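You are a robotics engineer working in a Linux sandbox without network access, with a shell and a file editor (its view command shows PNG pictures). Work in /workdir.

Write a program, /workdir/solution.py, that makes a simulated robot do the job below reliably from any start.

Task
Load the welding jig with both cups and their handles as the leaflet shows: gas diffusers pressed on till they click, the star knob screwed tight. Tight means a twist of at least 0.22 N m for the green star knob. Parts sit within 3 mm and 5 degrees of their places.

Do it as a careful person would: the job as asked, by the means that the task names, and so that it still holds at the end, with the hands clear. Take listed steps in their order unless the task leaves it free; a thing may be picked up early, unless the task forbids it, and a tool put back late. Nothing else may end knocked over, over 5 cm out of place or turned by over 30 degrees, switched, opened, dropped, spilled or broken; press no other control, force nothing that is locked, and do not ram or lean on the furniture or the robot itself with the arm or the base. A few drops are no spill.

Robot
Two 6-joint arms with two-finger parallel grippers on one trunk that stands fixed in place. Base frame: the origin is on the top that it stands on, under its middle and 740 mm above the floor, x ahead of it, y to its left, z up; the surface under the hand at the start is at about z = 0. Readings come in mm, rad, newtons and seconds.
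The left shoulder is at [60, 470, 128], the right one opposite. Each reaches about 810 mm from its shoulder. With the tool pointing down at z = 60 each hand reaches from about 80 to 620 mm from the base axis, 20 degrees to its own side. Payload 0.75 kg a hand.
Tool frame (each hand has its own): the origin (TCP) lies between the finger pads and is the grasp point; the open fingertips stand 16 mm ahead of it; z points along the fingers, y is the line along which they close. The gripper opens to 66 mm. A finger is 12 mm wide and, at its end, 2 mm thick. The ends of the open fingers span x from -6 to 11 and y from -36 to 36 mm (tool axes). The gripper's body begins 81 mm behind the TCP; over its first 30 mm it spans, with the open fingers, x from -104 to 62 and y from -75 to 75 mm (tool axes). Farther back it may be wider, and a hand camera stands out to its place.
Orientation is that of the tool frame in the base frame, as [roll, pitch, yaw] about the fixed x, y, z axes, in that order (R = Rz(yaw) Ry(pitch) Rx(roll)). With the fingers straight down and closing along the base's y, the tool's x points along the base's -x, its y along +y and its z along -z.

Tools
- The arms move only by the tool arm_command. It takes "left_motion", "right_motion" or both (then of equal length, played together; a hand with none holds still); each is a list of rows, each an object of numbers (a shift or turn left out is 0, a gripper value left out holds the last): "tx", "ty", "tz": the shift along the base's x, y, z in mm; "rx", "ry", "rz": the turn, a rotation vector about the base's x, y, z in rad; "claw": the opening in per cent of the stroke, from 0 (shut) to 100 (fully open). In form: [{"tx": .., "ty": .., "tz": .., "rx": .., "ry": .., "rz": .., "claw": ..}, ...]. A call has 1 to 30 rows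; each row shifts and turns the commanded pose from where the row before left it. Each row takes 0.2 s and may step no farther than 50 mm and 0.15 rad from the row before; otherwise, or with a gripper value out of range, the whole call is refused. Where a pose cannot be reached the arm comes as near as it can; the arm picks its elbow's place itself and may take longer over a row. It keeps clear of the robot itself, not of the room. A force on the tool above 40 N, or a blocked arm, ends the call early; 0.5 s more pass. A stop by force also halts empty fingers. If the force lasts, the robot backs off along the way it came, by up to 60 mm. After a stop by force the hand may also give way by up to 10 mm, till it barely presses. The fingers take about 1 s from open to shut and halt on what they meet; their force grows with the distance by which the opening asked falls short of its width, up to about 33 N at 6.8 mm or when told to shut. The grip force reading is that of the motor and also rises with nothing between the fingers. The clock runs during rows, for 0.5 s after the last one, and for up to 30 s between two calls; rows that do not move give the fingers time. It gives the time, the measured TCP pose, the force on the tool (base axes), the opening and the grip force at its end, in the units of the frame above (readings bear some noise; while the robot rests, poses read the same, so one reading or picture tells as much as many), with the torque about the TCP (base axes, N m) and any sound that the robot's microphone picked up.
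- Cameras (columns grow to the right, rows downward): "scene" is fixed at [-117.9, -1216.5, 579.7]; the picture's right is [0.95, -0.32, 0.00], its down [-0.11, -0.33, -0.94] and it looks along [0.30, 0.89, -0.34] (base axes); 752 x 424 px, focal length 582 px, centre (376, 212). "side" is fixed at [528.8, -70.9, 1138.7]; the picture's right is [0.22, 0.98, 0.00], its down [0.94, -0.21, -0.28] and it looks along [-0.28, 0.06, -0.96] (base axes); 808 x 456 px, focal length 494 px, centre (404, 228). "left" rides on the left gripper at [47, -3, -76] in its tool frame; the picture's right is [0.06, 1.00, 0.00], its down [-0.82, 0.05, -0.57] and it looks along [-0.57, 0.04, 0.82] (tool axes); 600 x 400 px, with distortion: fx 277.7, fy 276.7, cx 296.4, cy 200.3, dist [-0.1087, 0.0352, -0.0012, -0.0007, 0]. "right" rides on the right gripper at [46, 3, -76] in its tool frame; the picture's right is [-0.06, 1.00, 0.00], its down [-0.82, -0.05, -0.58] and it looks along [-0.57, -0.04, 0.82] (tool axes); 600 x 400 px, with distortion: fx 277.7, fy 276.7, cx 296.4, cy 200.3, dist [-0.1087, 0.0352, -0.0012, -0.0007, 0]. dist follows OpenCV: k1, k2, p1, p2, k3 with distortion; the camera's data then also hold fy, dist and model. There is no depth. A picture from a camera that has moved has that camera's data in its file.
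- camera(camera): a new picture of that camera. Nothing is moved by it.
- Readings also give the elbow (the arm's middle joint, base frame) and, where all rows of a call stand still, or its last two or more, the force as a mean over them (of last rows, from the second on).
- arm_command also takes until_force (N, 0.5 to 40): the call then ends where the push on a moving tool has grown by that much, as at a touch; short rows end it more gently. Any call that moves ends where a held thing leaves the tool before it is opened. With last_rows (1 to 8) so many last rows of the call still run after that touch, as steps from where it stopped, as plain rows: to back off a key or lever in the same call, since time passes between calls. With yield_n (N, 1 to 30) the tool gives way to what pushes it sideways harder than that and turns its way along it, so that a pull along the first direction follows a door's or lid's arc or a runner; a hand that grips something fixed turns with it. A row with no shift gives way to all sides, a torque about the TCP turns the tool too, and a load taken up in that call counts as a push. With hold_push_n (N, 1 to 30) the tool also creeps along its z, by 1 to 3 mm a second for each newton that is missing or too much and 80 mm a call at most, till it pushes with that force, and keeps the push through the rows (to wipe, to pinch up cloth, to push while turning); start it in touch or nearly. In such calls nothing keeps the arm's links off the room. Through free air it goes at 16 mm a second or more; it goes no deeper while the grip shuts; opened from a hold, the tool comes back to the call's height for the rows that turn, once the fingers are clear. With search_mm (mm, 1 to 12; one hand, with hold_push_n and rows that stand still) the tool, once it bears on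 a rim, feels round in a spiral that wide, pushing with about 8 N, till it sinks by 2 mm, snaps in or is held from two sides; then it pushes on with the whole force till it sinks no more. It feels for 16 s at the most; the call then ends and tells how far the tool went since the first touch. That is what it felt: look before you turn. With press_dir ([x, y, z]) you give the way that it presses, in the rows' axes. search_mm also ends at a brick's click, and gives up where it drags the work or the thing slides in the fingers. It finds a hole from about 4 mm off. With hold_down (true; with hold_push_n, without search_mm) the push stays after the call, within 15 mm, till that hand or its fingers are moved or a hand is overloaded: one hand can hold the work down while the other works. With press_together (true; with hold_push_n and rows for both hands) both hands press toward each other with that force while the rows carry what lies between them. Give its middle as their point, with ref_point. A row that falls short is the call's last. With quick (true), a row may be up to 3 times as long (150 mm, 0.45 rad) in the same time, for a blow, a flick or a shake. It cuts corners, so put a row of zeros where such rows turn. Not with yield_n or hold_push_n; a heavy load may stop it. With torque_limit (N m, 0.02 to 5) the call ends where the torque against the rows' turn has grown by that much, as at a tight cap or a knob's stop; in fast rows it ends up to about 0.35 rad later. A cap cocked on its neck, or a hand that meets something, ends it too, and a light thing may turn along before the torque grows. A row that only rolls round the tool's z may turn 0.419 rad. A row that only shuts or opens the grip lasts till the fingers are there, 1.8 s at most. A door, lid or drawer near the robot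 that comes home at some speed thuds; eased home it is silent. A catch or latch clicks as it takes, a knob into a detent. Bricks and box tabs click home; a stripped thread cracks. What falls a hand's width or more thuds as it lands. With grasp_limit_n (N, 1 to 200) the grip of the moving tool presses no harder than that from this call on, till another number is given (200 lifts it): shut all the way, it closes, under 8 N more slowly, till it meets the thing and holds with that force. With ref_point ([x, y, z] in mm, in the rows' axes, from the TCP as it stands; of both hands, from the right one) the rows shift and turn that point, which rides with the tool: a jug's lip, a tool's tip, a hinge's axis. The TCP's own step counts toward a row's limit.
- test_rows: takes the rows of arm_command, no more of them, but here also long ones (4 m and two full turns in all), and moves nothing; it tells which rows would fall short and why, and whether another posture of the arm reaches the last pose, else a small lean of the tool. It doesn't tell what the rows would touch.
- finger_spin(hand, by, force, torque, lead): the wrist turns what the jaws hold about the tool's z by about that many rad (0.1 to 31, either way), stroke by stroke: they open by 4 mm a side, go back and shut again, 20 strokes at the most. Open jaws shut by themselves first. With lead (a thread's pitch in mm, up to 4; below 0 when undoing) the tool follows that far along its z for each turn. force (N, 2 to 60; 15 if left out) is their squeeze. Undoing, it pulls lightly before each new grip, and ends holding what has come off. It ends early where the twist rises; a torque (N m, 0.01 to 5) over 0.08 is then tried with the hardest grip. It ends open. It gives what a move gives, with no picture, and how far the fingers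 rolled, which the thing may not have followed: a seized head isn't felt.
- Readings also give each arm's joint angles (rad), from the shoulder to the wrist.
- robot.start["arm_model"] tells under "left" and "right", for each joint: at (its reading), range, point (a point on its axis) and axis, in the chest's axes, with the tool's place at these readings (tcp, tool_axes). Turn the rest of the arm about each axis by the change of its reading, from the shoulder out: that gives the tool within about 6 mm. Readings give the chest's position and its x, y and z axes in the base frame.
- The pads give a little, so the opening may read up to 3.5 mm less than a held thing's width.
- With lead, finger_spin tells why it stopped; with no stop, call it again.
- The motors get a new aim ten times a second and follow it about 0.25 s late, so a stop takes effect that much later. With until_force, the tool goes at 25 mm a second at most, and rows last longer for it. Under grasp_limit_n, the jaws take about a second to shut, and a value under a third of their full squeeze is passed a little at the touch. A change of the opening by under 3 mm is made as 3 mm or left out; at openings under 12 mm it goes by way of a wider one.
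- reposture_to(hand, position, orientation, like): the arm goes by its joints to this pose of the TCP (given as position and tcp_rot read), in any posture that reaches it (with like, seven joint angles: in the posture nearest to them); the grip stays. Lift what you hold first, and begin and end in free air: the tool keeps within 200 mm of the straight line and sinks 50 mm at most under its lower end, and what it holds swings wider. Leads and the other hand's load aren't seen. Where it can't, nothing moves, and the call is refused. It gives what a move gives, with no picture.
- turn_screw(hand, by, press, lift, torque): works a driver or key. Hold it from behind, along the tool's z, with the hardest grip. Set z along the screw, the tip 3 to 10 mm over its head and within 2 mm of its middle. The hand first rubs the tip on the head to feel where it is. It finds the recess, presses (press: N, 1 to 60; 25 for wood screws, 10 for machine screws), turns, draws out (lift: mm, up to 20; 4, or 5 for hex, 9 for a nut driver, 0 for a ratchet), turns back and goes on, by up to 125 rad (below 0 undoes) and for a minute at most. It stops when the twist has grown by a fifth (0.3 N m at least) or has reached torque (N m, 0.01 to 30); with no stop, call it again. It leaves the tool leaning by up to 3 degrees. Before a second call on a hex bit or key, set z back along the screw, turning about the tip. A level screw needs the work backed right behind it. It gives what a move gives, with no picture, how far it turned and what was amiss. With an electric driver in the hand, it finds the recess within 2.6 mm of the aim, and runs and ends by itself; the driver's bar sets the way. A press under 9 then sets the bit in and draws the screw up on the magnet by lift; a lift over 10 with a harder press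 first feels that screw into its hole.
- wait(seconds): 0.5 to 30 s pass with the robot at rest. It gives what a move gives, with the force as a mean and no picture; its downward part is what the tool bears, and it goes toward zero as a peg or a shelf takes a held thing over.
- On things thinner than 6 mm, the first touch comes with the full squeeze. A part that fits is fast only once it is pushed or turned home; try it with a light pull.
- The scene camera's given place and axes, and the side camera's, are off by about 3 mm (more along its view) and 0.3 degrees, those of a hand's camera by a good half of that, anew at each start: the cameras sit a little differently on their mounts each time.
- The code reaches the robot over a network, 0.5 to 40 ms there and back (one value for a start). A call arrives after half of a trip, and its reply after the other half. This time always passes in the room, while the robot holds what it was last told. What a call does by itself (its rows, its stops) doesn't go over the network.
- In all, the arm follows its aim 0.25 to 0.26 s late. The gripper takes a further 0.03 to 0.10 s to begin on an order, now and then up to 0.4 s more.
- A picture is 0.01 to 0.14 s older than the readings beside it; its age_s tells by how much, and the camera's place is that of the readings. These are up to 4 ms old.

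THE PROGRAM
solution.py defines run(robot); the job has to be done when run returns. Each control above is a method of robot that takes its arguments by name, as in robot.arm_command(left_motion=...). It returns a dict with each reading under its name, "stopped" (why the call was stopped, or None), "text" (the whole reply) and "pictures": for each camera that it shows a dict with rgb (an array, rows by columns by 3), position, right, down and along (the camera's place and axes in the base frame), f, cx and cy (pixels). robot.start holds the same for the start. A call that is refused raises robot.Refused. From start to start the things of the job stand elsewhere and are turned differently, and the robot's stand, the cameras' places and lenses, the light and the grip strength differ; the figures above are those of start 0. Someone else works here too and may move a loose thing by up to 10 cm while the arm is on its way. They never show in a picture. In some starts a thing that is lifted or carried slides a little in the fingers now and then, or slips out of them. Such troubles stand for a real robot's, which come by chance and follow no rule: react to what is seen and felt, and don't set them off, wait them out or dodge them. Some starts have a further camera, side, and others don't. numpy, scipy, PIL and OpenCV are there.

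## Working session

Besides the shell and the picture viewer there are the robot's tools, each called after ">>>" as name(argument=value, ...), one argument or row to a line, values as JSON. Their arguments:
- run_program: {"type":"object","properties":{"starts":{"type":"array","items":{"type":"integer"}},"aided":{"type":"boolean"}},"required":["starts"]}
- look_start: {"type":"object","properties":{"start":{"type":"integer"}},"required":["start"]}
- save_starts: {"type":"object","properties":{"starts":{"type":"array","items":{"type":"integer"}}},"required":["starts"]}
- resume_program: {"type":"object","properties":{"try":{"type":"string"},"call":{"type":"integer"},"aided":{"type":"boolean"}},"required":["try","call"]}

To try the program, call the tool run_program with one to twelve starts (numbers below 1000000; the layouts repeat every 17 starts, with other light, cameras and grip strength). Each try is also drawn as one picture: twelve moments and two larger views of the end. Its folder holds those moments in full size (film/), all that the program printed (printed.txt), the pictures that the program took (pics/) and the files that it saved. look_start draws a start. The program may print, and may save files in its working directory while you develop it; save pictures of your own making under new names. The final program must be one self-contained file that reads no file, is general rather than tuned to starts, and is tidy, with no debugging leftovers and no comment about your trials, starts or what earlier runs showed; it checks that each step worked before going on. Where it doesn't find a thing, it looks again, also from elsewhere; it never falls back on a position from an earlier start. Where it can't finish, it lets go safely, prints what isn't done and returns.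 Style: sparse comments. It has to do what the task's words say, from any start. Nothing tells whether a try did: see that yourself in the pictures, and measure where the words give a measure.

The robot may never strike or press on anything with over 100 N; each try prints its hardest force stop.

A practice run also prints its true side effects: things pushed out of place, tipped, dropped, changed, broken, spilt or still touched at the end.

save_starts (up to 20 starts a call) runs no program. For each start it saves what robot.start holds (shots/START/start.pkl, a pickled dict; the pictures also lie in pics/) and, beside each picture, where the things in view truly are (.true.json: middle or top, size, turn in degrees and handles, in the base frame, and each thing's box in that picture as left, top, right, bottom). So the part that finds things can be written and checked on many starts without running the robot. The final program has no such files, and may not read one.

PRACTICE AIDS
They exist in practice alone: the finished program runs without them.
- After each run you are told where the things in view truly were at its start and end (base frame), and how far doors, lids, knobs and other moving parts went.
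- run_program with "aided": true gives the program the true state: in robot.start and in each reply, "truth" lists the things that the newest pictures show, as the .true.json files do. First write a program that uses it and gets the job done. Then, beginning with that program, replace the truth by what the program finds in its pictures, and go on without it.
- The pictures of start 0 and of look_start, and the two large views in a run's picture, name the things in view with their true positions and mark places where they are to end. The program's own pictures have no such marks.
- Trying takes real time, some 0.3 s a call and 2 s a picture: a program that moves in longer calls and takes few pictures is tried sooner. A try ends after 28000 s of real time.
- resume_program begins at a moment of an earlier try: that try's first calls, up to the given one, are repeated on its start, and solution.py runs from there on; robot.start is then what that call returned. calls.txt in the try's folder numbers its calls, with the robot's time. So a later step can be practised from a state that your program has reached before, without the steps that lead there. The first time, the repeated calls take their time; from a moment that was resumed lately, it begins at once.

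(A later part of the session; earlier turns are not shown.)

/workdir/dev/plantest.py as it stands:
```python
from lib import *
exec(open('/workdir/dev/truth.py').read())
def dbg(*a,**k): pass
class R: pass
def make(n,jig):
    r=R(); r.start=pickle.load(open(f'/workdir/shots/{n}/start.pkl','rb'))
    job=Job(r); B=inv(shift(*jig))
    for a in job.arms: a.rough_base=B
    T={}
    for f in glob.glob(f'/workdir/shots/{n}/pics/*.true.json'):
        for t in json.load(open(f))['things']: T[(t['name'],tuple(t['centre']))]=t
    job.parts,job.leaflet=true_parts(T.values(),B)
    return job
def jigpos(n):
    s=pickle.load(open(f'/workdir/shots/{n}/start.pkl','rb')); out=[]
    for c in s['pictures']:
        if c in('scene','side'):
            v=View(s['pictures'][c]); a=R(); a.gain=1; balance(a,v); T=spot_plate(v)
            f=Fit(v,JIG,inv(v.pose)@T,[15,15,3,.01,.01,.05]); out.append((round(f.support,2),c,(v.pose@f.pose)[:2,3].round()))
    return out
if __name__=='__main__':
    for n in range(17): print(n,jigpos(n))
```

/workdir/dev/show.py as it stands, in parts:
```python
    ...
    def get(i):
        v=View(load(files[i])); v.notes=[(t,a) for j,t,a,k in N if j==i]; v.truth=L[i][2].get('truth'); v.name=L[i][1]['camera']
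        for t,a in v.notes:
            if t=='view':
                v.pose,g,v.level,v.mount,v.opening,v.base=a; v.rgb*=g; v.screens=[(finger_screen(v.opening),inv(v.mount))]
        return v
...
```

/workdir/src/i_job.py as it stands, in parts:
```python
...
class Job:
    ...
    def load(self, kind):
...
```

```bash
cd /workdir && cat src/e_kin.py src/f_arm.py
```

```text
# ---------------------------------------------------------------- kinematics

UPPER_ARM = np.array([59.55, 0.0, 300.0])
FOREARM, HAND = 300.0, 199.7


def forward(shoulder, q):
    T = shift(*shoulder) @ turn(z=q[0]) @ turn(y=q[1]) @ shift(*UPPER_ARM) @ turn(y=q[2]) @ shift(z=FOREARM)
    return T @ turn(z=q[3]) @ turn(y=q[4]) @ turn(z=q[5]) @ shift(z=HAND)


def jacobian(q, point):
    here = forward(UP, q) @ shift(*point)
    return np.array([gap(here, forward(UP, q + dq) @ shift(*point)) for dq in np.eye(6) * 1e-4]).T * 1e4


def inverse(shoulder, T):
    """Joint angles for a tool pose, or None where it is out of reach."""
    wrist = T[:3, 3] - HAND * T[:3, 2] - shoulder
    upper, crank = norm(UPPER_ARM), np.arctan2(UPPER_ARM[0], UPPER_ARM[2])
    cos = (wrist @ wrist - upper ** 2 - FOREARM ** 2) / (2 * upper * FOREARM)
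    if abs(cos) >= 1:
        return None
    bend, heading = np.arccos(cos), np.arctan2(wrist[1], wrist[0])
    lean = np.arctan2(norm(wrist[:2]), wrist[2]) - np.arctan2(FOREARM * np.sin(bend), upper + FOREARM * cos)
    M = (turn(z=heading) @ turn(y=lean + bend)).T @ T
    return np.array([heading, lean - crank, bend + crank, np.arctan2(M[1, 2], M[0, 2]),
                     np.arccos(np.clip(M[2, 2], -1, 1)), np.arctan2(M[2, 1], -M[2, 0])])


# ---------------------------------------------------------------- the arms

HOVER = 70.0


class Trouble(Exception):
    """A step did not work out."""


class Shifted(Trouble):
    """A part is not as planned, but it is known where it is."""


def joint_lag(q):
    """How far each joint rests beyond its command after moving forward (row 0) or backward (row 1)."""
    upper, fore = np.sin(q[1] + 0.2), np.sin(q[1] + q[2])
    return np.array([[-2.6, 0.5 + 5 * upper, -0.5, -2.3, -4, -2.6],
                     [2.6, 22 * upper + 21 * fore, 3.5 + 12 * fore, 2.3, 4, 2.6]]) / 1000


def row(step):
    return dict(zip(("tx", "ty", "tz", "rx", "ry", "rz"), step.tolist()))


class Arm:
    """One arm, steered in the jig's frame. It learns its own errors from pictures of the jig."""

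    # joint zeros, base shift and turn, camera mount shift and turn, sag of shoulder and elbow
    DOUBT = np.array([0.005, 0.03, 0.03, 0.05, 0.05, 0.05, 25, 25, 8, 0.002, 0.002, 0.06,
                      1.2, 1.2, 2, 0.003, 0.003, 0.003, 0.004, 0.004])
    STIFFNESS = np.array([43, 265, 227, 78, 37, 10.4]) * 1000
    DRIFT_GAIN = np.array([0.3, 0.3, 0.5, 0.25, 0.25, 0.2])
    SCATTER = np.array([0.35, 0.35, 0.35, 0.0018, 0.0018, 0.0018])

    def __init__(self, robot, name):
        self.robot, self.name = robot, name
        self.side = 1 if name == "left" else -1
        start = robot.start
        self.shoulder = np.round(np.add(start["chest position"], start["arm_model"][name]["point"][1]))
        self.sounds = ""
        self.note(start)
        self.command = self.read
        self.given_mount = inv(self.read) @ View(start["pictures"][name]).pose
        self.rough_base = np.eye(4)
        self.errors = np.zeros(len(self.DOUBT))
        self.covariance = np.diag(self.DOUBT ** 2)
        self.sightings = []
        self.trim = np.eye(4)
        self.drift = np.zeros(6)
        self.load = 0.0
        self.gain, self.level = np.ones(3, np.float32), 85.0

    # ---- state

    def note(self, reply):
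        self.reply = reply
        self.read = shift(*reply[self.name + "_position"])
        self.read[:3, :3] = Rotation.from_euler("xyz", reply[self.name + "_tcp_rot"]).as_matrix()
        self.q = inverse(self.shoulder, self.read)
        if self.q is None:
            self.q = np.delete(reply[self.name + "_joint angles"], 2) * [-self.side, 1, 1, -self.side, 1, -self.side]
        self.opening = reply[self.name + "_finger_gap"]
        self.twist = -self.read[:3, 2] @ reply[self.name + "_torque"]
        self.sounds += str(reply.get("heard", ""))

    def base(self, errors=None):
        return from_twist((self.errors if errors is None else errors)[6:12]) @ self.rough_base

    def mount(self, errors=None):
        return self.given_mount @ from_twist((self.errors if errors is None else errors)[12:18])

    @staticmethod
    def joint_errors(q, errors):
        fore = np.sin(q[1] + q[2])
        return errors[:6] + [0, errors[18] * (np.sin(q[1] + 0.2) + fore), errors[19] * fore, 0, 0, 0]

    def model(self, q, errors=None):
        errors = self.errors if errors is None else errors
        return self.base(errors) @ forward(self.shoulder, q + self.joint_errors(q, errors))

    @property
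    def pose(self):
        return self.model(self.q) @ self.trim

    @property
    def clicked(self):
        return "snap" in self.sounds or "click" in self.sounds

    @property
    def foot(self):
        return apply(self.base(), self.shoulder)

    def joints_for(self, T):
        q = inverse(self.shoulder, inv(self.base()) @ T @ inv(self.trim))
        return None if q is None else q - self.joint_errors(q - self.errors[:6], self.errors)

    def ease(self, T):
        """How far (rad) the nearest joint stays from its limit at tool pose T; below 0 if out of reach."""
        q = self.joints_for(T)
        if q is None:
            return -1.0
        return min((q - [-2.9, -1.7, 0.68, -2.0, 0.25, -2.98]).min(), ([2.9, 1.19, 3.0, 2.0, 2.15, 2.98] - q).min())

    # ---- self-calibration

    def look(self):
        view = View(self.robot.camera(camera=self.name)["pictures"][self.name])
        view.rgb *= self.gain
        view.level = self.level
        view.screens = [(finger_screen(self.opening), inv(self.mount()))]
        view.pose = self.pose @ self.mount()
        return view

    def sighting_error(self, q, seen, errors):
        """q is None for a sighting of the fingers."""
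        camera = self.mount(errors) if q is None else self.model(q, errors) @ self.mount(errors)
        return to_twist(inv(camera @ seen))

    def sighting_slope(self, q, seen):
        now = self.sighting_error(q, seen, self.errors)
        steps = np.diag(self.DOUBT * 1e-3)
        return now, np.array([self.sighting_error(q, seen, self.errors + s) - now for s in steps]).T / np.diag(steps)

    def scatter(self, q):
        return respread(self.model(q), self.SCATTER)

    def jig_spread(self):
        _, J = self.sighting_slope(self.q, inv(self.model(self.q) @ self.mount()))
        S = 1.5 * self.scatter(self.q)
        return np.linalg.cholesky(J @ self.covariance @ J.T + S @ S.T + 1e-10 * np.eye(6))

    def learn(self, q, fit):
        """Takes in a fit of the jig at joint angles q, or of the fingers (q is None)."""
        S = np.diag([0.3, 0.3, 0.3, 0.002, 0.002, 0.002]) if q is None else self.scatter(q)
        weight = np.linalg.solve(np.eye(6) + fit.info @ S @ S.T, fit.info)
        self.sightings.append([q, fit.pose, weight, None])
        early = len(self.sightings) <= 12
        for _ in range(2 if early else 1):
            for sighting in self.sightings if early else self.sightings[-1:]:
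                error, J = self.sighting_slope(*sighting[:2])
                sighting[3] = J.T @ sighting[2] @ np.c_[J, J @ self.errors - error]
            total = sum(sighting[3] for sighting in self.sightings)
            self.covariance = inv(total[:, :-1] + np.diag(self.DOUBT ** -2.0))
            self.errors = self.covariance @ total[:, -1]

    # ---- motion

    def call(self, tool, **arguments):
        try:
            self.note(getattr(self.robot, tool)(**arguments))
        except self.robot.Refused as refusal:
            raise Trouble(f"the {self.name} arm refused: {refusal}") from None
        return self.reply

    def anchor(self):
        """Makes the commanded pose known exactly. Only in free air."""
        angles = Rotation.from_matrix(self.read[:3, :3]).as_euler("xyz")
        command = shift(z=4) @ self.read
        with contextlib.suppress(Trouble):
            self.call("reposture_to", hand=self.name, position=command[:3, 3].tolist(), orientation=angles.tolist(),
                      like=self.reply[self.name + "_joint angles"])
            self.command, self.drift = command, np.zeros(6)

    def rows_to(self, commands):
        rows = []
        for last, command in zip([self.command, *commands], commands):
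            step = gap(last, command)
            count = int(max(norm(step[:3]) / 49, norm(step[3:]) / 0.148)) + 1
            rows += [row(step / count) for _ in range(count)]
        return rows

    def play(self, commands, opening=None, **options):
        """Sends commanded poses (as the robot reads them) row by row."""
        rows = self.rows_to(commands)
        if opening is not None:
            rows[0]["claw"] = float(np.clip(100 * opening / STROKE, 0, 100))
        for first in range(0, len(rows), 30):
            reply = self.call("arm_command", **{self.name + "_motion": rows[first:first + 30]}, **options)
            if reply["stopped"] or "out of reach" in reply["text"]:
                self.command = self.command_for(self.q, 0)
                raise Trouble(f"the {self.name} arm stopped: {reply['stopped'] or 'out of reach'}")
        self.command = commands[-1]

    def command_for(self, q, way):
        """The command that brings the joints to rest at q, each moving its way (1, -1, or 0 to stay)."""
        forth, back = joint_lag(q)
        sag = -self.load * jacobian(q, PAD)[2] / self.STIFFNESS if self.load else 0
        return moved(forward(self.shoulder, q - sag - (forth + back) / 2 - way * (forth - back) / 2), -self.drift)

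    def follow(self, path, free=True, **options):
        """Moves through joint positions, leading each joint by its friction, and eases off at the end."""
        at, way, commands = self.q.copy(), np.zeros(6), []
        for q in path:
            moving = np.abs(q - at) > 0.0005
            at, way = np.where(moving, q, at), np.where(moving, np.sign(q - at), way)
            commands.append(self.command_for(q, way))
        self.play(commands + commands[-1:] * 2 + [self.command_for(path[-1], 0)], **options)
        if free:
            most = np.array([2, 2, 4, 0.006, 0.006, 0.006])
            self.drift += np.clip(gap(forward(self.shoulder, path[-1]), self.read), -most, most) * self.DRIFT_GAIN

    def glide(self, poses, **options):
        path = [self.joints_for(T) for T in poses]
        if any(q is None for q in path):
            raise Trouble(f"the {self.name} arm cannot reach")
        self.follow(path, **options)

    def line(self, T, step=25.0, **options):
        self.glide(between(self.pose, T, step), **options)

    def withdraw(self, length):
        """Backs off along the fingers, as far as the arm reaches."""
        way = between(self.pose, self.pose @ shift(z=-length), 15)
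        self.glide(list(itertools.takewhile(lambda T: self.ease(T) > -0.03, way)) or [self.pose])

    def grip(self, opening):
        self.play([self.command], opening)

    def roll(self, angle, advance=0.0, **options):
        """Turns the hand about its own axis; tells whether it got all the way."""
        count, axis = int(abs(angle) / 0.41) + 1, self.command[:3, 2]
        rows = [row(np.r_[axis * advance, axis * angle] / count)] * count
        stopped = self.call("arm_command", **{self.name + "_motion": rows}, **options)["stopped"]
        self.command = self.command_for(self.q, 0) if stopped else self.command @ shift(z=advance) @ turn(z=angle)
        return not stopped

    def allows(self, T, opening):
        """Whether the controller lets the hand come this near to the robot's own body."""
        trunk, hover = self.base()[:2, 3], T @ shift(z=-HOVER)
        to_foot, to_trunk = self.foot[:2] - T[:2, 3], trunk - T[:2, 3]
        if norm(to_foot) > 205 and min(norm(to_trunk), norm(trunk - apply(hover, -HAND * UP)[:2])) > 135:
            return True
        nearer = min(to_foot, to_trunk, key=norm)
        heading, _, _, _, _, roll = self.polar(T)
        path = [self.joints_for(P) for P in (self.from_polar(heading, 300, 220, roll=roll), hover,
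                                             shift(*(2 * nearer / norm(nearer))) @ T)]
        if any(q is None for q in path):
            return False
        way = [self.command] + [self.command_for(q, 0) for q in [(self.q + path[0]) / 2, *path]]
        rows = [dict(row(gap(A, B)), claw=100 * opening / STROKE) for A, B in zip(way, way[1:])]
        try:
            return "body" not in self.robot.test_rows(**{self.name + "_motion": rows})["text"]
        except self.robot.Refused:
            return False

    def settle(self, T, point, tolerance, tries=4):
        """Nudges until point (tool frame) is where tool pose T puts it."""
        for _ in range(tries):
            error = gap(self.pose @ shift(*point), T @ shift(*point))
            dbg('nudge', error)
            if norm(error[:2]) < tolerance and abs(error[2]) < 1.2 and norm(error[3:]) < 0.02:
                return
            self.glide([T])

    def polar(self, T):
        """Heading, radius and height about the shoulder, two leans, and the roll of the hand."""
        x, y, _ = T[:3, 3] - self.foot
        heading = np.arctan2(y, x)
        local = turn(z=-heading) @ T
        axis = np.cross(-UP, local[:3, 2])
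        lean = axis / (norm(axis) + 1e-12) * np.arccos(np.clip(-local[2, 2], -1, 1))
        roll = -yaw_of(turn(*-lean) @ local @ DOWN.T)
        q = self.joints_for(T)
        near = roll if q is None else q[5]
        return np.array([heading, np.hypot(x, y), T[2, 3], lean[0], lean[1], near + wrap(roll - near)])

    def from_polar(self, heading, radius, z, sideways=0.0, inward=0.0, roll=0.0):
        return (shift(*self.foot[:2]) @ turn(z=heading) @ shift(radius, 0, z)
                @ turn(sideways, inward) @ turn(z=-roll) @ DOWN)

    def within_reach(self, polar):
        """The pose at these polar values, with the hand leaning, or drawn in, as far as it must be to get there."""
        leans = np.arange(0, 0.9, 0.05)
        for nearer, lean in itertools.product(range(0, 100, 10), np.r_[leans, -leans]):
            T = self.from_polar(*(np.array(polar) - [0, nearer, 0, 0, lean, 0]))
            if self.ease(T) > -0.03:
                return T
        return None

    def arc(self, start, end, height):
        """Poses from start up to the height, round the shoulder, and down to end."""
        a, d = self.polar(start), self.polar(end)
        b, c = a.copy(), d.copy()
        b[2], c[2] = max(a[2], height), max(d[2], height)
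        poses = []
        for first, last in (a, b), (b, c), (c, d):
            way = last - first
            length = norm([way[0] * max(first[1], last[1]), way[1], way[2]])
            count = np.ceil(max(length / 40, norm([way[0] - way[5], way[3], way[4]]) / 0.13, abs(way[0]) / 0.15))
            poses += [self.within_reach(first + way * k / count) for k in range(1, int(count) + 1)]
        return [T for T in poses[:-1] if T is not None] + [end]
```

```bash
cd /workdir && cat src/g_bench.py src/h_plan.py
```

```text
# ---------------------------------------------------------------- finding things on the bench

def from_above(view, z, xs, ys, screens=()):
    """The picture laid onto the level plane at height z, and where that plane shows."""
    X, Y = np.meshgrid(xs, ys, indexing="ij")
    P = apply(inv(view.pose), np.stack([X, Y, np.full(X.shape, z)], -1))
    return view.sample(view.project(P)), view.shows(P.reshape(-1, 3), screens=screens).reshape(X.shape)


def balance(arm, view):
    """Sets the camera's white balance and brightness by the bench top."""
    colours = cv2.GaussianBlur(view.rgb[:130], (0, 0), 2).reshape(-1, 3)
    a, b = chroma(colours)
    brown = colours[(a + b > 0.22) & (a + b < 0.8)]
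    if len(brown) > 2000:
        a, b = np.median(chroma(brown), axis=1)
        change = np.exp([BENCH_CHROMA[0] - a, 0, b - BENCH_CHROMA[1]]).astype(np.float32)
        arm.gain, view.rgb = arm.gain * change, view.rgb * change
        arm.level = view.level = float(np.median(brown))


def best_rectangle(light, xs, ys, pattern, yaws):
    """Pose at which a pattern, given as a function of its own x and y, best matches a map of the bench."""
    X, Y = np.meshgrid(*[np.arange(-55, 56) * (xs[1] - xs[0])] * 2, indexing="ij")
    found = []
    for yaw in np.radians(yaws):
        weights = pattern(X * np.cos(yaw) + Y * np.sin(yaw), Y * np.cos(yaw) - X * np.sin(yaw))
        score = cv2.filter2D(np.float32(light), -1, np.float32(weights), borderType=cv2.BORDER_CONSTANT)
        i, j = np.unravel_index(score.argmax(), score.shape)
        found.append((score[i, j], xs[i], ys[j], yaw))
    _, x, y, yaw = max(found)
    return shift(x, y) @ turn(z=yaw)


def spot_plate(view):
    def pattern(x, y):
        return 2.0 * ((abs(x) < 65) & (abs(y) < 145)) - ((abs(x) < 95) & (abs(y) < 175))

    xs, ys = np.arange(-50, 600, 5.0), np.arange(-450, 450, 5.0)
    colours, seen = from_above(view, PLATE_TOP, xs, ys)
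    return best_rectangle((likeness("plate", colours, view.level) - 0.5) * seen, xs, ys, pattern, range(-90, 90, 4))


def spot_leaflet(views):
    def pattern(x, y):
        return 2.0 * ((abs(x - 15) < 15) & (abs(y) < 210)) - ((abs(x) < 30) & (abs(y) < 250))

    xs, ys = np.arange(70, 600, 5.0), np.arange(-550, 550, 5.0)
    paper, count = 0, 0.1
    for view in views:
        colours, seen = from_above(view, 0, xs, ys, [(JIG, inv(view.pose))])
        paper, count = paper + (likeness("paper", colours, view.level) - 0.4) * seen, count + seen
    return best_rectangle(paper / count, xs, ys, pattern, range(-30, 31))


def silhouette(view, patches):
    """How much of each pixel the patches cover, in a window round them; and the window's corner."""
    outlines = [view.project(apply(inv(view.pose), corners)) for corners in patches]
    low, high = np.vstack(outlines).min(0), np.vstack(outlines).max(0)
    margin = 2 + 0.15 * (high - low).min()
    corner = np.floor(low - margin).astype(int)
    size = np.ceil(high + margin).astype(int) - corner
    fine = np.zeros(3 * np.minimum(size, 700)[::-1], np.float32)
    for outline in outlines:
        cv2.fillConvexPoly(fine, cv2.convexHull(np.round(3 * (outline - corner) + 1).astype(np.int32)), 1)
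    return cv2.resize(fine, None, fx=1 / 3, fy=1 / 3, interpolation=cv2.INTER_AREA), corner


def middle_of(patches):
    return (np.vstack(patches).min(0) + np.vstack(patches).max(0)) / 2


def level_spread(kind, pose, spread):
    """A spread given in the world's axes about the part's centre, as it shows in the part's frame."""
    return respread(inv(pose) @ shift(*kind.centre(pose)), spread)


class Finder:
    """Looks for parts in one picture by their colours and outlines, passing over the things already known."""

    def __init__(self, view, things):
        self.view, self.screens = view, [(shape, inv(view.pose) @ pose) for shape, pose in things if shape is not PLATE]
        uv = np.mgrid[1.5:view.size[0]:4, 1.5:view.size[1]:4].T
        ground = apply(inv(view.pose), view.on_level(uv, 0))
        free = view.shows(ground, 0, self.screens) & (norm(ground, axis=1) < 750)
        masks = free, free & view.shows(ground, 0, [(PLATE, inv(view.pose))])
        self.free, self.off_plate = (cv2.resize(np.float32(m.reshape(uv.shape[:2])), tuple(view.size)) for m in masks)
        self.colours = cv2.GaussianBlur(view.rgb, (0, 0), 0.7)
        self.tones = {}

    def field(self, tone):
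        return self.off_plate if tone == "grey" else self.free

    def tone(self, tone):
        if tone not in self.tones:
            self.tones[tone] = np.float32(likeness(tone, self.colours, self.view.level) * self.field(tone))
        return self.tones[tone]

    def overlap(self, kind, pose, reach):
        """How well the part's silhouette covers its tone, at best within reach (mm) of pose; and the pose there."""
        view, patches = self.view, kind.patches(pose, self.view.pose[:3, 3])
        middle = middle_of(patches)
        seen = apply(inv(view.pose), middle)
        if not view.shows(seen[None], 0, self.screens)[0]:
            return 0.0, pose
        mask, corner = silhouette(view, patches)
        slack, rim = int(reach * view.focal[0] / seen[2]) + 1, 2 * int(1.5 + 0.11 * min(mask.shape)) + 1

        def summed(image, weights):
            size = np.array(mask.shape[::-1]) + 2 * slack
            window = cv2.warpAffine(image, np.c_[np.eye(2), slack - corner], tuple(size))
            return cv2.matchTemplate(window, weights, cv2.TM_CCORR)

        tone = self.tone(kind.tone)
        both, area = summed(tone, mask), summed(self.field(kind.tone), mask)
        around = summed(tone, cv2.dilate(mask, cv2.getStructuringElement(cv2.MORPH_ELLIPSE, (rim, rim))))
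        score = np.where(area > 0.65 * mask.sum(), both / (area + around - both + 1), 0)
        step = np.array(cv2.minMaxLoc(score)[3]) - slack
        return score.max(), shift(*(view.on_level(view.project(seen) + step, middle[2])[0] - middle)) @ pose

    def blobs(self, kind):
        """Pixels in the middle of patches that have the kind's tone and about its size."""
        mask = cv2.morphologyEx(np.uint8(self.tone(kind.tone) > 0.45), cv2.MORPH_CLOSE, np.ones((5, 5)))
        _, _, stats, centres = cv2.connectedComponentsWithStats(mask)
        depths = apply(inv(self.view.pose), self.view.on_level(centres, kind.height / 2))[:, 2]
        for (u, v, width, height, area), centre, depth in zip(stats[1:], centres[1:], depths[1:]):
            span = max(width, height) * depth / self.view.focal[0] / max(2 * kind.radius, kind.height)
            around = np.s_[max(v - 9, 0):v + height + 9, max(u - 9, 0):u + width + 9]
            on_bench = kind.tone != "grey" or self.tone("bench")[around].sum() > 0.2 * self.off_plate[around].sum()
            if 0.25 < span < 2.5 and area > 25 and on_bench:
                yield centre

    def sightings(self, kind, stands):
        """Whatever looks like the kind, resting in one of these stands on the bench or on the jig's plate."""
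        for uv in self.blobs(kind):
            on_plate = PLATE.distance(self.view.on_level(uv, PLATE_TOP + 10) * [1, 1, 0.3])[0] < 0
            tried = []
            for stand in shift(z=PLATE_TOP * on_plate) @ np.array(stands):
                middle = middle_of(kind.patches(stand, self.view.pose[:3, 3] - self.view.on_level(uv, 0)[0]))
                guess = shift(*(self.view.on_level(uv, middle[2])[0] - middle)) @ stand
                tried.append(self.overlap(kind, guess, 0.35 * kind.radius + 2))
            overlap, pose = max(tried, key=lambda pair: pair[0])
            if overlap > 0.3:
                yield self.identify(kind, pose)

    def identify(self, kind, pose):
        turns = range(8 if kind is BLOCK and kind.tilt(pose) < 0.1 else 1)
        return max((self.sharpen(kind, pose @ turn(z=k * np.pi / 4)) for k in turns), key=self.merit)

    def sharpen(self, kind, pose):
        view, centre = self.view, shift(*kind.centre(pose))
        if kind.mirrors(pose):
            turned = (centre @ turn(z=a) @ inv(centre) @ pose for a in np.linspace(-0.2, 0.2, 9))
            pose = max((self.overlap(kind, guess, 8) for guess in turned), key=lambda pair: pair[0])[1]
        spread = level_spread(kind, pose, [2.5, 2.5, 0.5, 1e-4, 1e-4, 0.05 if kind.mirrors(pose) else 0.15])
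        fit = Fit(view, kind.shape, inv(view.pose) @ pose, spread, self.screens, tries=100)
        if kind.mirrors(pose):
            quality, pose = self.overlap(kind, pose, 0)[0] ** 2, view.pose @ fit.pose if fit.support > 0.5 else pose
        else:
            quality, pose = fit.support * self.overlap(kind, view.pose @ fit.pose, 0)[0], view.pose @ fit.pose
        return Part(kind, pose, quality, norm(gap(view.pose, pose)[:3]))

    def probe(self, points, screens=()):
        """The colours at those world points that show."""
        P = apply(inv(self.view.pose), points)
        uv = self.view.project(P[self.view.shows(P, screens=screens)]).round().astype(int)
        return self.colours[uv[:, 1], uv[:, 0]][self.free[uv[:, 1], uv[:, 0]] > 0.5]

    def merit(self, part):
        """The part's quality, raised where its openings look dark and lowered where they do not."""
        merit, eye = part.quality, (inv(part.pose) @ self.view.pose)[:3, 3]
        for middle, normal, way in np.reshape(part.kind.mouths, (-1, 3, 3)):
            inside, beside = (self.probe(apply(part.pose, middle + np.outer(k, way))) for k in ([-0.3, 0, 0.3], [-1, 1]))
            facing = (eye - middle) @ normal > 0.4 * norm(eye - middle)
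            if facing and len(inside) and len(beside) and part.kind.shape.hides(eye, middle[None], -1.0, far=9.0)[0]:
                merit += np.interp(np.log((beside.mean() + 8) / (inside.mean() + 8)), [0.05, 0.45], [-0.3, 0.08])
        return merit


def has_handle(finders, pose):
    """Whether the cup at this pose is a finished mug."""
    strip = [(r, y, 53) for r in (32, 37, 42, 47) for y in (-2, 2)]
    best = 0.0
    for spin in CUP.spins:
        grey = []
        for finder in finders:
            points, back = apply(pose @ spin, strip), inv(finder.view.pose)
            points = points[~PLATE.hides(finder.view.pose[:3, 3], points, 3.0, far=9.0)]
            grey += list(likeness("grey", finder.probe(points, [(CUP.shape, back @ pose)]), finder.view.level))
        best = max(best, sum(grey) / (len(grey) + 2))
    return best > 0.6


def gather(finders, kind, stands):
    """Things of one kind over several pictures, the surest first."""
    seen = [part for finder in finders for part in finder.sightings(kind, stands) if part.quality > 0.3]
    things = []
    for part in sorted(seen, key=lambda part: part.distance / part.quality ** 2):
        same = [t for t in things if norm(kind.centre(t.pose) - kind.centre(part.pose)) < 0.04 * part.distance]
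        if same:
            same[0].quality += 0.3 * (part.quality - 0.3)
        else:
            things.append(part)
    return sorted(things, key=lambda part: -part.quality)


def likeliest(finders, part):
    """The part as it most likely rests, judged from close pictures taken from several sides."""
    kind, guesses, found = part.kind, [], []
    place = shift(*kind.centre(part.pose)[:2], PLATE_TOP * (apply(part.pose, kind.shape.corners)[:, 2].min() > 8))
    for stand in kind.stands + kind.falls:
        pose = place @ stand
        weights, poses = zip(*(finder.overlap(kind, pose, 20) for finder in finders))
        pose[:3, 3] = np.average(np.array(poses)[:, :3, 3], 0, np.square(weights) + 1e-6)
        guesses.append((sum(finder.overlap(kind, pose, 2)[0] for finder in finders), pose))
    for _, pose in sorted(guesses, key=lambda pair: -pair[0])[:24]:
        parts = [finder.sharpen(kind, pose) for finder in finders]
        found.append((sum(map(Finder.merit, finders, parts)), max(parts, key=lambda part: part.quality)))
    dbg('likeliest', kind.name, len(finders), [(round(float(m), 2), round(float(p.quality), 2), *p.pose[2, :3].round(1).tolist(), *p.pose[:2, 2].round(1).tolist()) for m, p in sorted(found, key=lambda pair: -pair[0])])
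    return max(found, key=lambda pair: pair[0])[1]


# ---------------------------------------------------------------- planning

ELBOW_ROOM = 130.0


class Room:
    """Obstacles as a cloud of points."""

    def __init__(self, things):
        self.points = np.vstack([apply(T, shape.skin(4.0 if np.ptp(shape.corners) < 300 else 10.0))
                                 for shape, T in things])

    def clearance(self, shape, T, floor=0.0, enough=20.0):
        near = norm(self.points - T[:3, 3], axis=1) < norm(shape.corners, axis=1).max() + enough
        P = apply(inv(T), self.points[near & (self.points[:, 2] > floor)])
        least = enough
        for solid in shape.solids:
            near = P[norm(P - solid.centre, axis=1) < solid.radius + least]
            if len(near):
                least = min(least, solid.distance(near).min())
        return least

    def hand_room(self, T, opening):
        """Clearance of the hand at T and on its ways there: along its fingers, and from above."""
        hand = hand_shape(round(opening))
        heights = apply(T, hand.corners)[:, 2]
        least = heights[hand.corners[:, 2] < TIP[2] - 1].min() - 4 if heights.min() > 1.2 else 0.0
        for back, up in (0, 0), (25, 0), (55, 0), (0, 20), (0, 45), (HOVER, 35):
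            if least > 0:
                least = min(least, self.clearance(hand, shift(z=up) @ T @ shift(z=-back), heights.min() - 0.5))
        return least


class Grasp:
    """A way to hold a part; pose is the tool's pose in the part's frame, slant the hand's best lean from upright."""

    def __init__(self, hold, lean, flip, short=0.0):
        point, direction, self.width = hold
        self.pose = (shift(*point) @ turn(z=direction + np.pi / 2 + flip) @ turn(y=lean) @ DOWN
                     @ shift(*-PAD) @ shift(z=-short))
        self.opening = min(STROKE, self.width + 14)
        self.cost, self.slant, self.blind = short / 4, 0.0, False

    def fits(self, opening):
        return max(self.width - 6, 0.2) < opening < self.width + 4


@functools.lru_cache(None)
def grasps_of(kind, seating):
    flips = (0, np.pi) if kind.period else (0,)
    if seating:
        leans = [-50, -45, -40, -35, 35, 40, 45, 50] if kind is HANDLE else sorted(range(-40, 41, 10), key=abs)
        choices = itertools.product(kind.holds[:1], np.radians(leans), flips, [0])
    else:
        choices = itertools.product(kind.holds, np.radians(range(-180, 180, 10)), flips, [0, 4])
    grasps = []
    for hold, lean, flip, short in choices:
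        grasp = Grasp(hold, lean, flip, short)
        if kind is HANDLE and seating:
            # Taken lying and seated on end, so the hand leans half of that turn. It is pinched just
            # clear of its upper bend, and best with the camera above it.
            grasp.slant = 0.75
            grasp.pose = shift(y=15 * (abs(lean) - grasp.slant) * np.sign(grasp.pose[1, 2])) @ grasp.pose
            grasp.cost += 1.5 * (grasp.pose[2, 0] > 0)
        if kind is CUP:
            # Only its rim can be tracked, and only from above.
            grasp.blind = apply(grasp.pose, CAMERA)[2] < kind.height + 25
            grasp.cost += 4 * grasp.blind
        grasps.append(grasp)
    return [grasp for grasp in grasps if not (seating and grasp.blind)]


Move = collections.namedtuple("Move", "cost arm grasp part source target seat", defaults=[None] * 6)
NO_MOVE = Move(np.inf)


def cheapest(moves):
    return min(moves, key=lambda move: move.cost, default=NO_MOVE)


class Planner:
    """Finds how to take one part to a seat, if need be by way of a free spot on the bench."""

    def __init__(self, arms, room, part, seats):
        self.arms, self.room, self.part, self.kind, self.seats = arms, room, part, part.kind, seats

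    def stance(self, arm, grasp, pose, rise=30, bound=np.inf):
        """Of the equivalent poses of the part, the one that the arm reaches best with this grasp, and its cost."""
        poses, ranked = pose @ np.array(self.kind.spins), []
        for pose, T in zip(poses, poses @ grasp.pose):
            lean = 2 * abs(np.pi - tilt_of(T) - grasp.slant) + 8 * abs(T[2, 1])
            if T[2, 2] < -0.4 and abs(T[2, 1]) < 0.4 and lean < bound and arm.ease(T) > 0:
                ease = min(arm.ease(P) for P in (T, shift(z=rise) @ T, T @ shift(z=-HOVER)))
                if ease > 0:
                    ranked.append((lean + 3 * ramp(ease, 0.25, 0) + 0.15 * abs(arm.joints_for(T)[5]), len(ranked), pose))
        best = np.inf, None
        for cost, _, pose in sorted(ranked):
            if cost >= bound:
                break
            clear = self.room.hand_room(pose @ grasp.pose, grasp.opening)
            cost += 5 * ramp(clear, 14, 3)
            if clear > 3 and cost < bound and arm.allows(pose @ grasp.pose, grasp.opening):
                best, bound = (cost, pose), cost
        return best

    @functools.lru_cache(None)
    def taking(self, arm, grasp):
        return self.stance(arm, grasp, self.part.pose)

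    @functools.lru_cache(None)
    def seating(self, arm, grasp, k):
        rise = max(self.kind.touch, self.kind.detour[1]) - self.kind.rest + 15
        return self.stance(arm, grasp, shift(z=self.kind.rest) @ self.seats[k], rise)

    def direct(self, k):
        """The best single move to seat number k."""
        best = NO_MOVE
        for grasp, arm in itertools.product(grasps_of(self.kind, True), self.arms):
            if self.kind.tilt(self.part.pose) < 0.3 and grasp.cost + self.taking(arm, grasp)[0] < best.cost:
                (first, source), (second, target) = self.taking(arm, grasp), self.seating(arm, grasp, k)
                cost = grasp.cost + first + second
                if cost < best.cost:
                    best = Move(cost, arm, grasp, self.part, source, target, shift(z=-self.kind.rest) @ target)
        return best

    def ways(self, arm, seating):
        """The grasps that serve to seat the part, or else to take it, with their costs."""
        ways = []
        for grasp in grasps_of(self.kind, seating):
            ends = [self.seating(arm, grasp, k) for k in range(len(self.seats))] if seating else [self.taking(arm, grasp)]
            ways.append((grasp.cost + min(cost for cost, _ in ends), grasp))
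        return sorted((way for way in ways if way[0] < np.inf), key=lambda way: way[0])

    def leg(self, arm, ways, pose, bound):
        """The cheapest of these ways that also works with the part at pose."""
        best = np.inf, None, None
        for cost, grasp in ways:
            if cost < bound:
                more, stance = self.stance(arm, grasp, pose, bound=bound - cost)
                if cost + more < bound:
                    best, bound = (cost + more, grasp, stance), cost + more
        return best

    def free_spots(self, arms, shunned=(np.inf, 0)):
        left, right = (arm.foot[:2] for arm in self.arms)
        ahead = (left - right)[::-1] * [1, -1] / norm(left - right)
        spots = np.array([right + t * (left - right) + d * ahead for t in np.linspace(0, 1, 95) for d in range(0, 420, 8)])
        spots = spots[norm(spots - shunned, axis=1) > ELBOW_ROOM]
        clear = cKDTree(self.room.points[:, :2]).query(spots)[0] - self.kind.radius
        reach = np.array([norm(spots - arm.foot[:2], axis=1) for arm in arms])
        cost = (ramp(reach, 380, 700).sum(0) * 4 + ramp(reach, 280, 150).sum(0) * 3 + 3 * ramp(clear, 70, 10)
                + norm(spots - self.part.pose[:2, 3], axis=1) / 1000)
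        chosen = []
        for k in np.argsort(cost):
            if len(chosen) < 8 and clear[k] > 13 and all(norm(spots[k] - spot) > 45 for spot in chosen):
                chosen.append(spots[k])
        return chosen

    def relay(self, bound=np.inf):
        """The first of two moves, after which the part lies better for one of the arms."""
        best, extra = NO_MOVE, 3.0
        for first, second in itertools.product(self.arms, repeat=2):
            takes, gives = self.ways(first, False), self.ways(second, True)
            for spot in self.free_spots({first, second}) if takes and gives else ():
                for stand in self.kind.stands[::2]:
                    if extra + takes[0][0] + gives[0][0] + 1 < bound:
                        pose = shift(*spot) @ stand
                        onward = extra + self.leg(second, gives, pose, bound - extra - takes[0][0])[0]
                        cost, grasp, target = self.leg(first, takes, pose, min(bound, 99) - onward)
                        if cost + onward < bound:
                            bound = cost + onward
                            best = Move(bound, first, grasp, self.part, self.taking(first, grasp)[1], target)
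        return best

    def shunt(self, shunned):
        """A move to a free spot away from the shunned one, leaving the part upright or else easy to raise."""
        best, kind = NO_MOVE, self.kind
        for extra, arm in itertools.product((0, 8), self.arms):
            takes = self.ways(arm, False)
            for spot in self.free_spots([arm], shunned) if takes else ():
                outward = (spot - arm.foot[:2]) / norm(spot - arm.foot[:2])
                lying = [fall for fall in kind.falls if kind.tilt(fall) < 2 and fall[:2, 2] @ outward > 0.4]
                for pose in (shift(*spot) @ stand for stand in (lying if extra else kind.stands)[::2]):
                    cost, grasp, target = self.leg(arm, takes, pose, best.cost - extra - 0.5)
                    if extra + cost < best.cost and self.room.clearance(kind.shape, pose) > 8:
                        best = Move(extra + cost, arm, grasp, self.part, self.taking(arm, grasp)[1], target)
        return best
```

```bash
cd /workdir && cat dev/tip.py dev/drop.py dev/logwrap.py dev/lying.py dev/notes.py; ls runs | tail -30
```

```text
# development only: lays parts over so that the recovery can be practised
RNG=np.random.default_rng(2)
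TEST=[CUP,CUP,DISC,DISC,KNOB,KNOB,COLLAR,HANDLE,BLOCK]
def work(self):
    for self.arm in self.arms:
        self.arm.anchor(); self.face_jig(255, 250, 280)
    for self.arm in self.arms: self.calibrate()
    views = self.survey(); self.scenery.append((LEAFLET, spot_leaflet(views))); self.take_stock(views)
    for kind in TEST:
      try:
        part=[p for p in self.parts if p.kind is kind][0]
        pl=Planner(self.arms,Room(self.things(part)),part,kind.seats); arm=self.nearest_arm(part.pose[:2,3]); takes=pl.ways(arm,False); spots=pl.free_spots([arm])
        for _ in range(60):
            pose=shift(*spots[RNG.integers(len(spots))],12)@kind.falls[RNG.integers(len(kind.falls))]
            cost,grasp,target=pl.leg(arm,takes,pose,30)
            if grasp: break
        else: print('no way to tip',kind.name); continue
        move=Move(cost,arm,grasp,part,pl.taking(arm,grasp)[1],target)
        try: self.carry_out(move)
        except Trouble as t: print('while tipping',t)
        dbg('trouble','TIPPED',kind.name,float(kind.tilt(target)),target[2,:3],target[:2,2])
        self.recover(move,False)
        for k in range(5):
            part=[p for p in self.parts if p.kind is kind][-1]; up=kind.tilt(part.pose)<0.3
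            pl=Planner(self.arms,Room(self.things(part)),part,kind.seats)
            move=pl.shunt((np.inf,0)) if up else pl.relay()
            if move.cost==np.inf: move=pl.shunt(part.pose[:2,3])
            if move.cost==np.inf: print('NO MOVE',kind.name); break
            try:
                if up:
                    self.use(move.arm); part.pose=move.source; self.travel(part.pose@move.grasp.pose@shift(z=-HOVER),66); self.locate(part); print('upright',kind.name,k); dbg('trouble','UPRIGHT'); break
                self.carry_out(move)
            except Trouble as t:
                print(t); dbg('trouble',str(t)); self.recover(move,isinstance(t,Shifted))
      except (Trouble,IndexError) as t: print('GAVE UP',t)
    self.parts=[]
Job.work=work

# development only: lets parts go in mid-carry so that the recovery can be practised
_insert=Job.insert
RNG=np.random.default_rng(1)
DROPPED=collections.Counter()
DROPS={BLOCK:1,DIFFUSER:1,CUP:1,HANDLE:1,DISC:1,BAR:0,COLLAR:1,KNOB:1,NEST:0}
def insert(self,move):
    kind,arm=move.part.kind,self.arm
    if DROPPED[kind]<DROPS[kind]:
        DROPPED[kind]+=1
        for _ in range(50):
            a=RNG.uniform(0,6.3); T=moved(arm.pose,np.r_[0,0,45,0.75*np.cos(a),0.75*np.sin(a),0])
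            if arm.ease(T)>0 and T[2,2]<-0.5 and Room(self.things(move.part)).hand_room(T,66)>12 and arm.allows(T,66): break
        else: T=shift(z=60)@arm.pose
        arm.line(shift(z=45)@arm.pose); arm.line(T); arm.grip(66); self.held=None
        dbg('trouble','DROP',kind.name)
        raise Trouble('dev drop '+kind.name)
    return _insert(self,move)
Job.insert=insert


import pickle, time, traceback
class Log:
    def __init__(s,robot):
        s.r=robot; s.start=robot.start; s.Refused=robot.Refused; s.log=[('start',{},s.slim(robot.start))]; s.notes=[]
    def slim(s,r):
        d={k:v for k,v in r.items() if k!='pictures'}
        d['pictures']={c:{k:v for k,v in p.items() if k!='rgb'} for c,p in r.get('pictures',{}).items()}
        return d
    def __getattr__(s,name):
        def call(**kw):
            t=time.time(); r=getattr(s.r,name)(**kw); d=s.slim(r); d['wall']=time.time()-t; d['cpu']=time.process_time()
            d['stack']=[f.name for f in traceback.extract_stack()[4:-1]]; s.log.append((name,kw,d)); return r
        return call
_run=run
def dbg(tag,*a,**k):
    LOG.notes.append((len(LOG.log)-1,tag,a,k))
def run(robot):
    global LOG
    np.set_printoptions(precision=2,suppress=True,linewidth=200)
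    LOG=Log(robot)
    try: _run(LOG)
    finally:
        pickle.dump(LOG.log,open('log.pkl','wb')); pickle.dump(LOG.notes,open('notes.pkl','wb'))
from show import *
from plantest import make
from plantest2 import JIGS
import lib
def d(tag,*a):
    if tag=='likeliest': print('   ',str(a[2][:6])[:260])
lib.dbg=d
ims=[]; lib.SKY=float(sys.argv[1])
for run,a,b,c in [('024_start3',70,78,101),('024_start3',122,131,137),('024_start3',155,163,171),('024_start17',71,79,97),('024_start17',156,164,176)]:
    idx,get,L,N=runviews(run); n=int(run.split('start')[1])%17; job=make(n,JIGS[n]); job.parts=[p for p in job.parts if p.kind is not CUP]; job.scenery=[(LEAFLET,job.leaflet)]
    F=[Finder(get(i),job.things()) for i in idx if a<=i<=b]; t=time.time()
    G=gather(F,CUP,CUP.stands+CUP.falls); print(run,a,[(round(float(p.quality),2),CUP.centre(p.pose).round().tolist(),p.pose[:2,2].round(1).tolist()) for p in G],round(time.time()-t))
    F=[Finder(get(i),job.things()) for i in idx if (170 if c==176 else b)<i<=c]
    if not G: continue
    p=likeliest(F[:4] if c==101 else F[:3] if c==97 else F,G[0]); print('    ->',p.quality,CUP.centre(p.pose),[CUP.centre(f.sharpen(CUP,p.pose).pose).round(1).tolist()[:2] for f in F])
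    for f in F:
        s=f.sharpen(CUP,p.pose)
        ims.append(overlay(f.view,[apply(inv(f.view.pose),np.vstack(CUP.patches(s.pose,f.view.pose[:3,3])))],crop='auto',size=220,text='%.2f %.2f'%(s.quality,f.merit(s))))
sheet(ims,'/workdir/pics/s.png',7)
import pickle,sys,numpy as np
np.set_printoptions(precision=1,suppress=True,linewidth=220)
def tw(t): return np.r_[t[:3],np.degrees(t[3:])]
def fmt(x):
    if isinstance(x,np.ndarray):
        if x.shape==(4,4): return '@'+str(x[:3,3].round().astype(int))
        if x.shape==(6,): return str(tw(x))
        return str(x)
    if isinstance(x,float): return '%.2f'%x
    return str(x)[:300]
if __name__=='__main__':
    N=pickle.load(open('/workdir/runs/'+sys.argv[1]+'/notes.pkl','rb'))
    a,b=(int(sys.argv[2]),int(sys.argv[3])) if len(sys.argv)>3 else (0,1e9)
    tags=sys.argv[4:]
    for i,t,args,k in N:
        if a<=i<=b and (t in tags if tags else t not in('view',)): print(i,t,' '.join(fmt(x) for x in args if not(t=='fit' and getattr(x,'shape',0)==(4,4))).replace('  ',' ').replace('  ',' '))
012_start24
012_start25
013_start9
014_start9
015_start9
016_start9
017_start2
018_start34
018_start35
018_start36
019_start34
019_start35
019_start36
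019_start37
019_start38
019_start39
020_start34
020_start37
020_start38
020_start39
021_start35
021_start36
021_start39
021_start40
022_start23
022_start3
023_start17
023_start3
024_start17
024_start3
```

```bash
cd /workdir/dev && export OMP_NUM_THREADS=1 && python3 - <<'E'
import pickle
L=pickle.load(open('/workdir/runs/024_start17/log.pkl','rb'))
for i,(n,kw,d) in enumerate(L):
    if d.get('stopped') or 'out of reach' in d.get('text',''):
        print(i,n,d.get('stack'),d.get('stopped')); print(d['text'][:900]); print('--')
E
for s in -0.4 -0.6; do python3 lying.py $s; done
```

```text
285 arm_command ['run', 'work', 'recover', 'let_go', 'withdraw', 'glide', 'follow', 'play', 'call'] None
clock: 467.2
left_position: [260.5, 470.2, 294.2]
left_tcp_rot: [-3.131, -0.042, 3.089]
left_ft_force: [0.1, 0.0, -0.5]
left_torque: [0.03, -0.06, 0.0]
left_finger_gap: 27.9
left_gripper_force: 0.1
left_joint angles: [-0.009, -0.468, 0.0, 1.799, 0.009, 1.854, -0.059]
left_elbow: [-22.0, 469.0, 423.0]
right_position: [114.1, -135.2, 116.9]
right_tcp_rot: [-3.026, -0.712, -0.812]
right_ft_force: [0.5, -6.6, -0.8]
right_torque: [0.2, 0.0, 0.1]
right_finger_gap: 27.9
right_gripper_force: 0.2
right_joint angles: [1.696, 0.3, 0.0, 1.717, -0.499, 1.656, -0.583]
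right_elbow: [42.0, -324.9, 396.9]
right hand out of reach, approached as far as the arm can: row 3 (row 3: the arm would meet the robot's body; short by 7.0 mm and 0.0 rad)
right joints allow a turn about the tool's z of: [3.491, -2.443]
chest position: [-0.0, 0.1, 127.8]
chest axes: [[1.0, 0.0, 0.0], [0.0, 1.0, 0.0], [0.0, 0.0, 1.0]]
--
024_start3 70 [(1.11, [139.0, -456.0, 25.0], [0.0, 1.0]), (0.74, [241.0, -727.0, 25.0], [-0.2, 1.0]), (0.55, [161.0, -966.0, 25.0], [-0.1, 1.0]), (0.53, [148.0, -695.0, 25.0], [1.0, -0.0])] 2
    [(2.64, 0.76, -1.0, 0.0, 0.0, 0.0, 1.0), (2.59, 0.76, -1.0, 0.0, 0.0, 0.1, 1.0), (2.57, 0.73, -1.0, 0.0, 0.0, -0.1, 1.0), (2.51, 0.76, -1.0, 0.0, 0.0, -0.0, -1.0), (2.49, 0.75, -1.0, 0.0, 0.0, -0.1, -1.0), (2.4, 0.74, -1.0, 0.0, 0.0, 0.1, -1.0)]
    -> 0.75737995 [ 139.19 -458.87   25.  ] [[140.0, -457.6], [139.2, -458.9], [141.1, -459.2], [141.4, -457.7], [140.1, -456.9]]
024_start3 122 [(1.11, [139.0, -457.0, 25.0], [0.0, 1.0]), (0.74, [247.0, -727.0, 25.0], [-0.2, 1.0]), (0.55, [165.0, -969.0, 25.0], [-0.1, 1.0]), (0.52, [153.0, -694.0, 25.0], [1.0, -0.0])] 3
    [(1.93, 0.75, -1.0, 0.0, 0.0, 0.1, 1.0), (1.91, 0.75, -1.0, 0.0, 0.0, 0.1, 1.0), (1.9, 0.74, -1.0, 0.0, 0.0, -0.1, 1.0), (1.82, 0.75, -1.0, 0.0, 0.0, -0.0, -1.0), (1.78, 0.74, -1.0, 0.0, 0.0, -0.1, -1.0), (1.76, 0.74, -1.0, 0.0, 0.0, 0.1, -1.0)]
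    -> 0.74878204 [ 139.24 -459.27   25.  ] [[140.2, -457.9], [139.2, -459.3], [140.5, -460.4]]
024_start3 155 [(1.05, [138.0, -458.0, 25.0], [0.0, 1.0]), (0.56, [173.0, -993.0, 25.0], [0.0, 1.0]), (0.52, [139.0, -726.0, 25.0], [-0.0, 1.0]), (0.49, [241.0, -762.0, 25.0], [-0.2, -1.0])] 2
    [(2.64, 0.76, -1.0, 0.0, 0.0, 0.1, 1.0), (2.59, 0.75, -1.0, 0.0, 0.0, 0.1, 1.0), (2.54, 0.73, -1.0, 0.0, 0.0, -0.1, 1.0), (2.51, 0.75, -1.0, 0.0, 0.0, -0.1, -1.0), (2.51, 0.76, -1.0, 0.0, 0.0, -0.1, -1.0), (2.38, 0.74, -1.0, 0.0, 0.0, 0.1, -1.0)]
    -> 0.7618432 [ 137.61 -458.22   25.  ] [[139.1, -457.8], [137.6, -458.2], [139.6, -458.6], [139.7, -457.7]]
024_start17 71 [(0.83, [60.0, 526.0, 25.0], [0.0, 1.0]), (0.68, [294.0, 704.0, 25.0], [-1.0, 0.0]), (0.58, [397.0, 568.0, 25.0], [0.1, -1.0]), (0.54, [358.0, 563.0, 31.0], [-0.0, -0.0])] 2
    [(1.92, 0.77, -1.0, 0.0, 0.0, 0.0, 1.0), (1.9, 0.75, -1.0, 0.0, 0.0, 0.1, 1.0), (1.86, 0.77, -1.0, 0.0, 0.0, -0.1, 1.0), (1.84, 0.77, -1.0, 0.0, 0.0, -0.0, -1.0), (1.79, 0.74, -1.0, 0.0, 0.0, -0.1, -1.0), (1.76, 0.77, -1.0, 0.0, 0.0, 0.1, -1.0)]
    -> 0.77380437 [ 57.91 526.36  25.  ] [[58.6, 526.4], [57.9, 526.4], [57.9, 525.3], [59.2, 527.3]]
024_start17 156 [(1.13, [73.0, -401.0, 25.0], [0.3, -1.0]), (0.53, [95.0, -901.0, 25.0], [1.0, -0.0]), (0.38, [164.0, -657.0, 31.0], [-0.0, -0.0]), (0.35, [-161.0, 72.0, 31.0], [0.0, -0.0])] 2
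    [(2.02, 0.79, -1.0, 0.0, 0.0, -0.3, 1.0), (2.01, 0.8, -1.0, 0.0, 0.0, -0.2, 1.0), (2.0, 0.77, -1.0, 0.0, 0.0, -0.3, 0.9), (1.99, 0.77, -1.0, 0.0, 0.0, 0.3, -1.0), (1.98, 0.78, -1.0, 0.0, 0.0, 0.2, -1.0), (1.9, 0.72, -1.0, 0.0, 0.0, 0.4, -0.9)]
    -> 0.7863639 [  74.07 -403.85   25.  ] [[72.0, -404.2], [74.1, -403.9], [76.1, -409.4]]
024_start3 70 [(1.1, [140.0, -457.0, 25.0], [0.0, 1.0]), (0.79, [241.0, -727.0, 25.0], [-0.1, 1.0]), (0.58, [143.0, -938.0, 25.0], [0.9, 0.5]), (0.55, [150.0, -699.0, 25.0], [-1.0, 0.0])] 2
    [(2.78, 0.83, -1.0, 0.0, 0.0, 0.0, 1.0), (2.76, 0.82, -1.0, 0.0, 0.0, 0.1, 1.0), (2.69, 0.79, -1.0, 0.0, 0.0, -0.1, 1.0), (2.59, 0.83, -1.0, 0.0, 0.0, -0.0, -1.0), (2.58, 0.82, -1.0, 0.0, 0.0, -0.1, -1.0), (2.49, 0.78, -1.0, 0.0, 0.0, 0.1, -1.0)]
    -> 0.82683086 [ 141.02 -458.84   25.  ] [[140.0, -457.6], [141.0, -458.8], [140.9, -459.8], [139.0, -458.6], [140.5, -456.8]]
024_start3 122 [(1.09, [141.0, -457.0, 25.0], [0.0, 1.0]), (0.79, [244.0, -726.0, 25.0], [-0.0, 1.0]), (0.55, [165.0, -969.0, 25.0], [-0.1, 1.0]), (0.52, [154.0, -698.0, 25.0], [1.0, -0.0])] 3
    [(2.03, 0.82, -1.0, 0.0, 0.0, 0.0, 1.0), (2.0, 0.82, -1.0, 0.0, 0.0, 0.1, 1.0), (1.97, 0.79, -1.0, 0.0, 0.0, -0.1, 1.0), (1.85, 0.82, -1.0, 0.0, 0.0, -0.0, -1.0), (1.84, 0.82, -1.0, 0.0, 0.0, -0.1, -1.0), (1.78, 0.78, -1.0, 0.0, 0.0, 0.1, -1.0)]
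    -> 0.8239428 [ 141.24 -459.33   25.  ] [[140.2, -457.9], [141.3, -458.7], [139.9, -459.2]]
024_start3 155 [(1.02, [139.0, -458.0, 25.0], [0.0, 1.0]), (0.56, [173.0, -993.0, 25.0], [0.0, 1.0]), (0.53, [139.0, -726.0, 25.0], [-0.0, 1.0]), (0.44, [242.0, -760.0, 25.0], [-0.2, -1.0])] 2
    [(2.78, 0.83, -1.0, 0.0, 0.0, 0.0, 1.0), (2.77, 0.83, -1.0, 0.0, 0.0, 0.1, 1.0), (2.62, 0.77, -1.0, 0.0, 0.0, -0.1, 1.0), (2.59, 0.83, -1.0, 0.0, 0.0, -0.0, -1.0), (2.58, 0.83, -1.0, 0.0, 0.0, -0.1, -1.0), (2.46, 0.77, -1.0, 0.0, 0.0, 0.1, -1.0)]
    -> 0.82876194 [ 139.6  -458.19   25.  ] [[139.1, -457.8], [140.6, -458.3], [138.8, -459.0], [136.6, -457.8]]
024_start17 71 [(0.83, [60.0, 526.0, 25.0], [0.0, 1.0]), (0.72, [299.0, 707.0, 25.0], [-1.0, 0.0]), (0.58, [397.0, 567.0, 25.0], [0.1, -1.0]), (0.54, [358.0, 563.0, 31.0], [-0.0, -0.0])] 1
    [(2.01, 0.85, -1.0, 0.0, 0.0, 0.0, 1.0), (1.99, 0.83, -1.0, 0.0, 0.0, 0.1, 1.0), (1.94, 0.83, -1.0, 0.0, 0.0, -0.1, 1.0), (1.84, 0.84, -1.0, 0.0, 0.0, -0.0, -1.0), (1.8, 0.82, -1.0, 0.0, 0.0, -0.1, -1.0), (1.78, 0.83, -1.0, 0.0, 0.0, 0.1, -1.0)]
    -> 0.8460057 [ 59.93 525.97  25.  ] [[58.5, 526.8], [59.9, 526.0], [59.3, 523.9], [59.2, 527.3]]
024_start17 156 [(1.13, [74.0, -402.0, 25.0], [0.2, -1.0]), (0.5, [96.0, -909.0, 25.0], [1.0, -0.0]), (0.38, [164.0, -657.0, 31.0], [-0.0, -0.0]), (0.35, [-161.0, 72.0, 31.0], [0.0, -0.0])] 2
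    [(2.11, 0.85, -1.0, 0.0, 0.0, -0.3, 1.0), (2.08, 0.83, -1.0, 0.0, 0.0, -0.3, 0.9), (2.05, 0.85, -1.0, 0.0, 0.0, -0.2, 1.0), (2.03, 0.86, -1.0, 0.0, 0.0, 0.2, -1.0), (2.0, 0.84, -1.0, 0.0, 0.0, 0.3, -1.0), (2.0, 0.83, -1.0, 0.0, 0.0, 0.3, -0.9)]
    -> 0.8536617 [  75.39 -403.37   25.  ] [[71.9, -404.0], [75.5, -404.0], [76.1, -409.1]]
```

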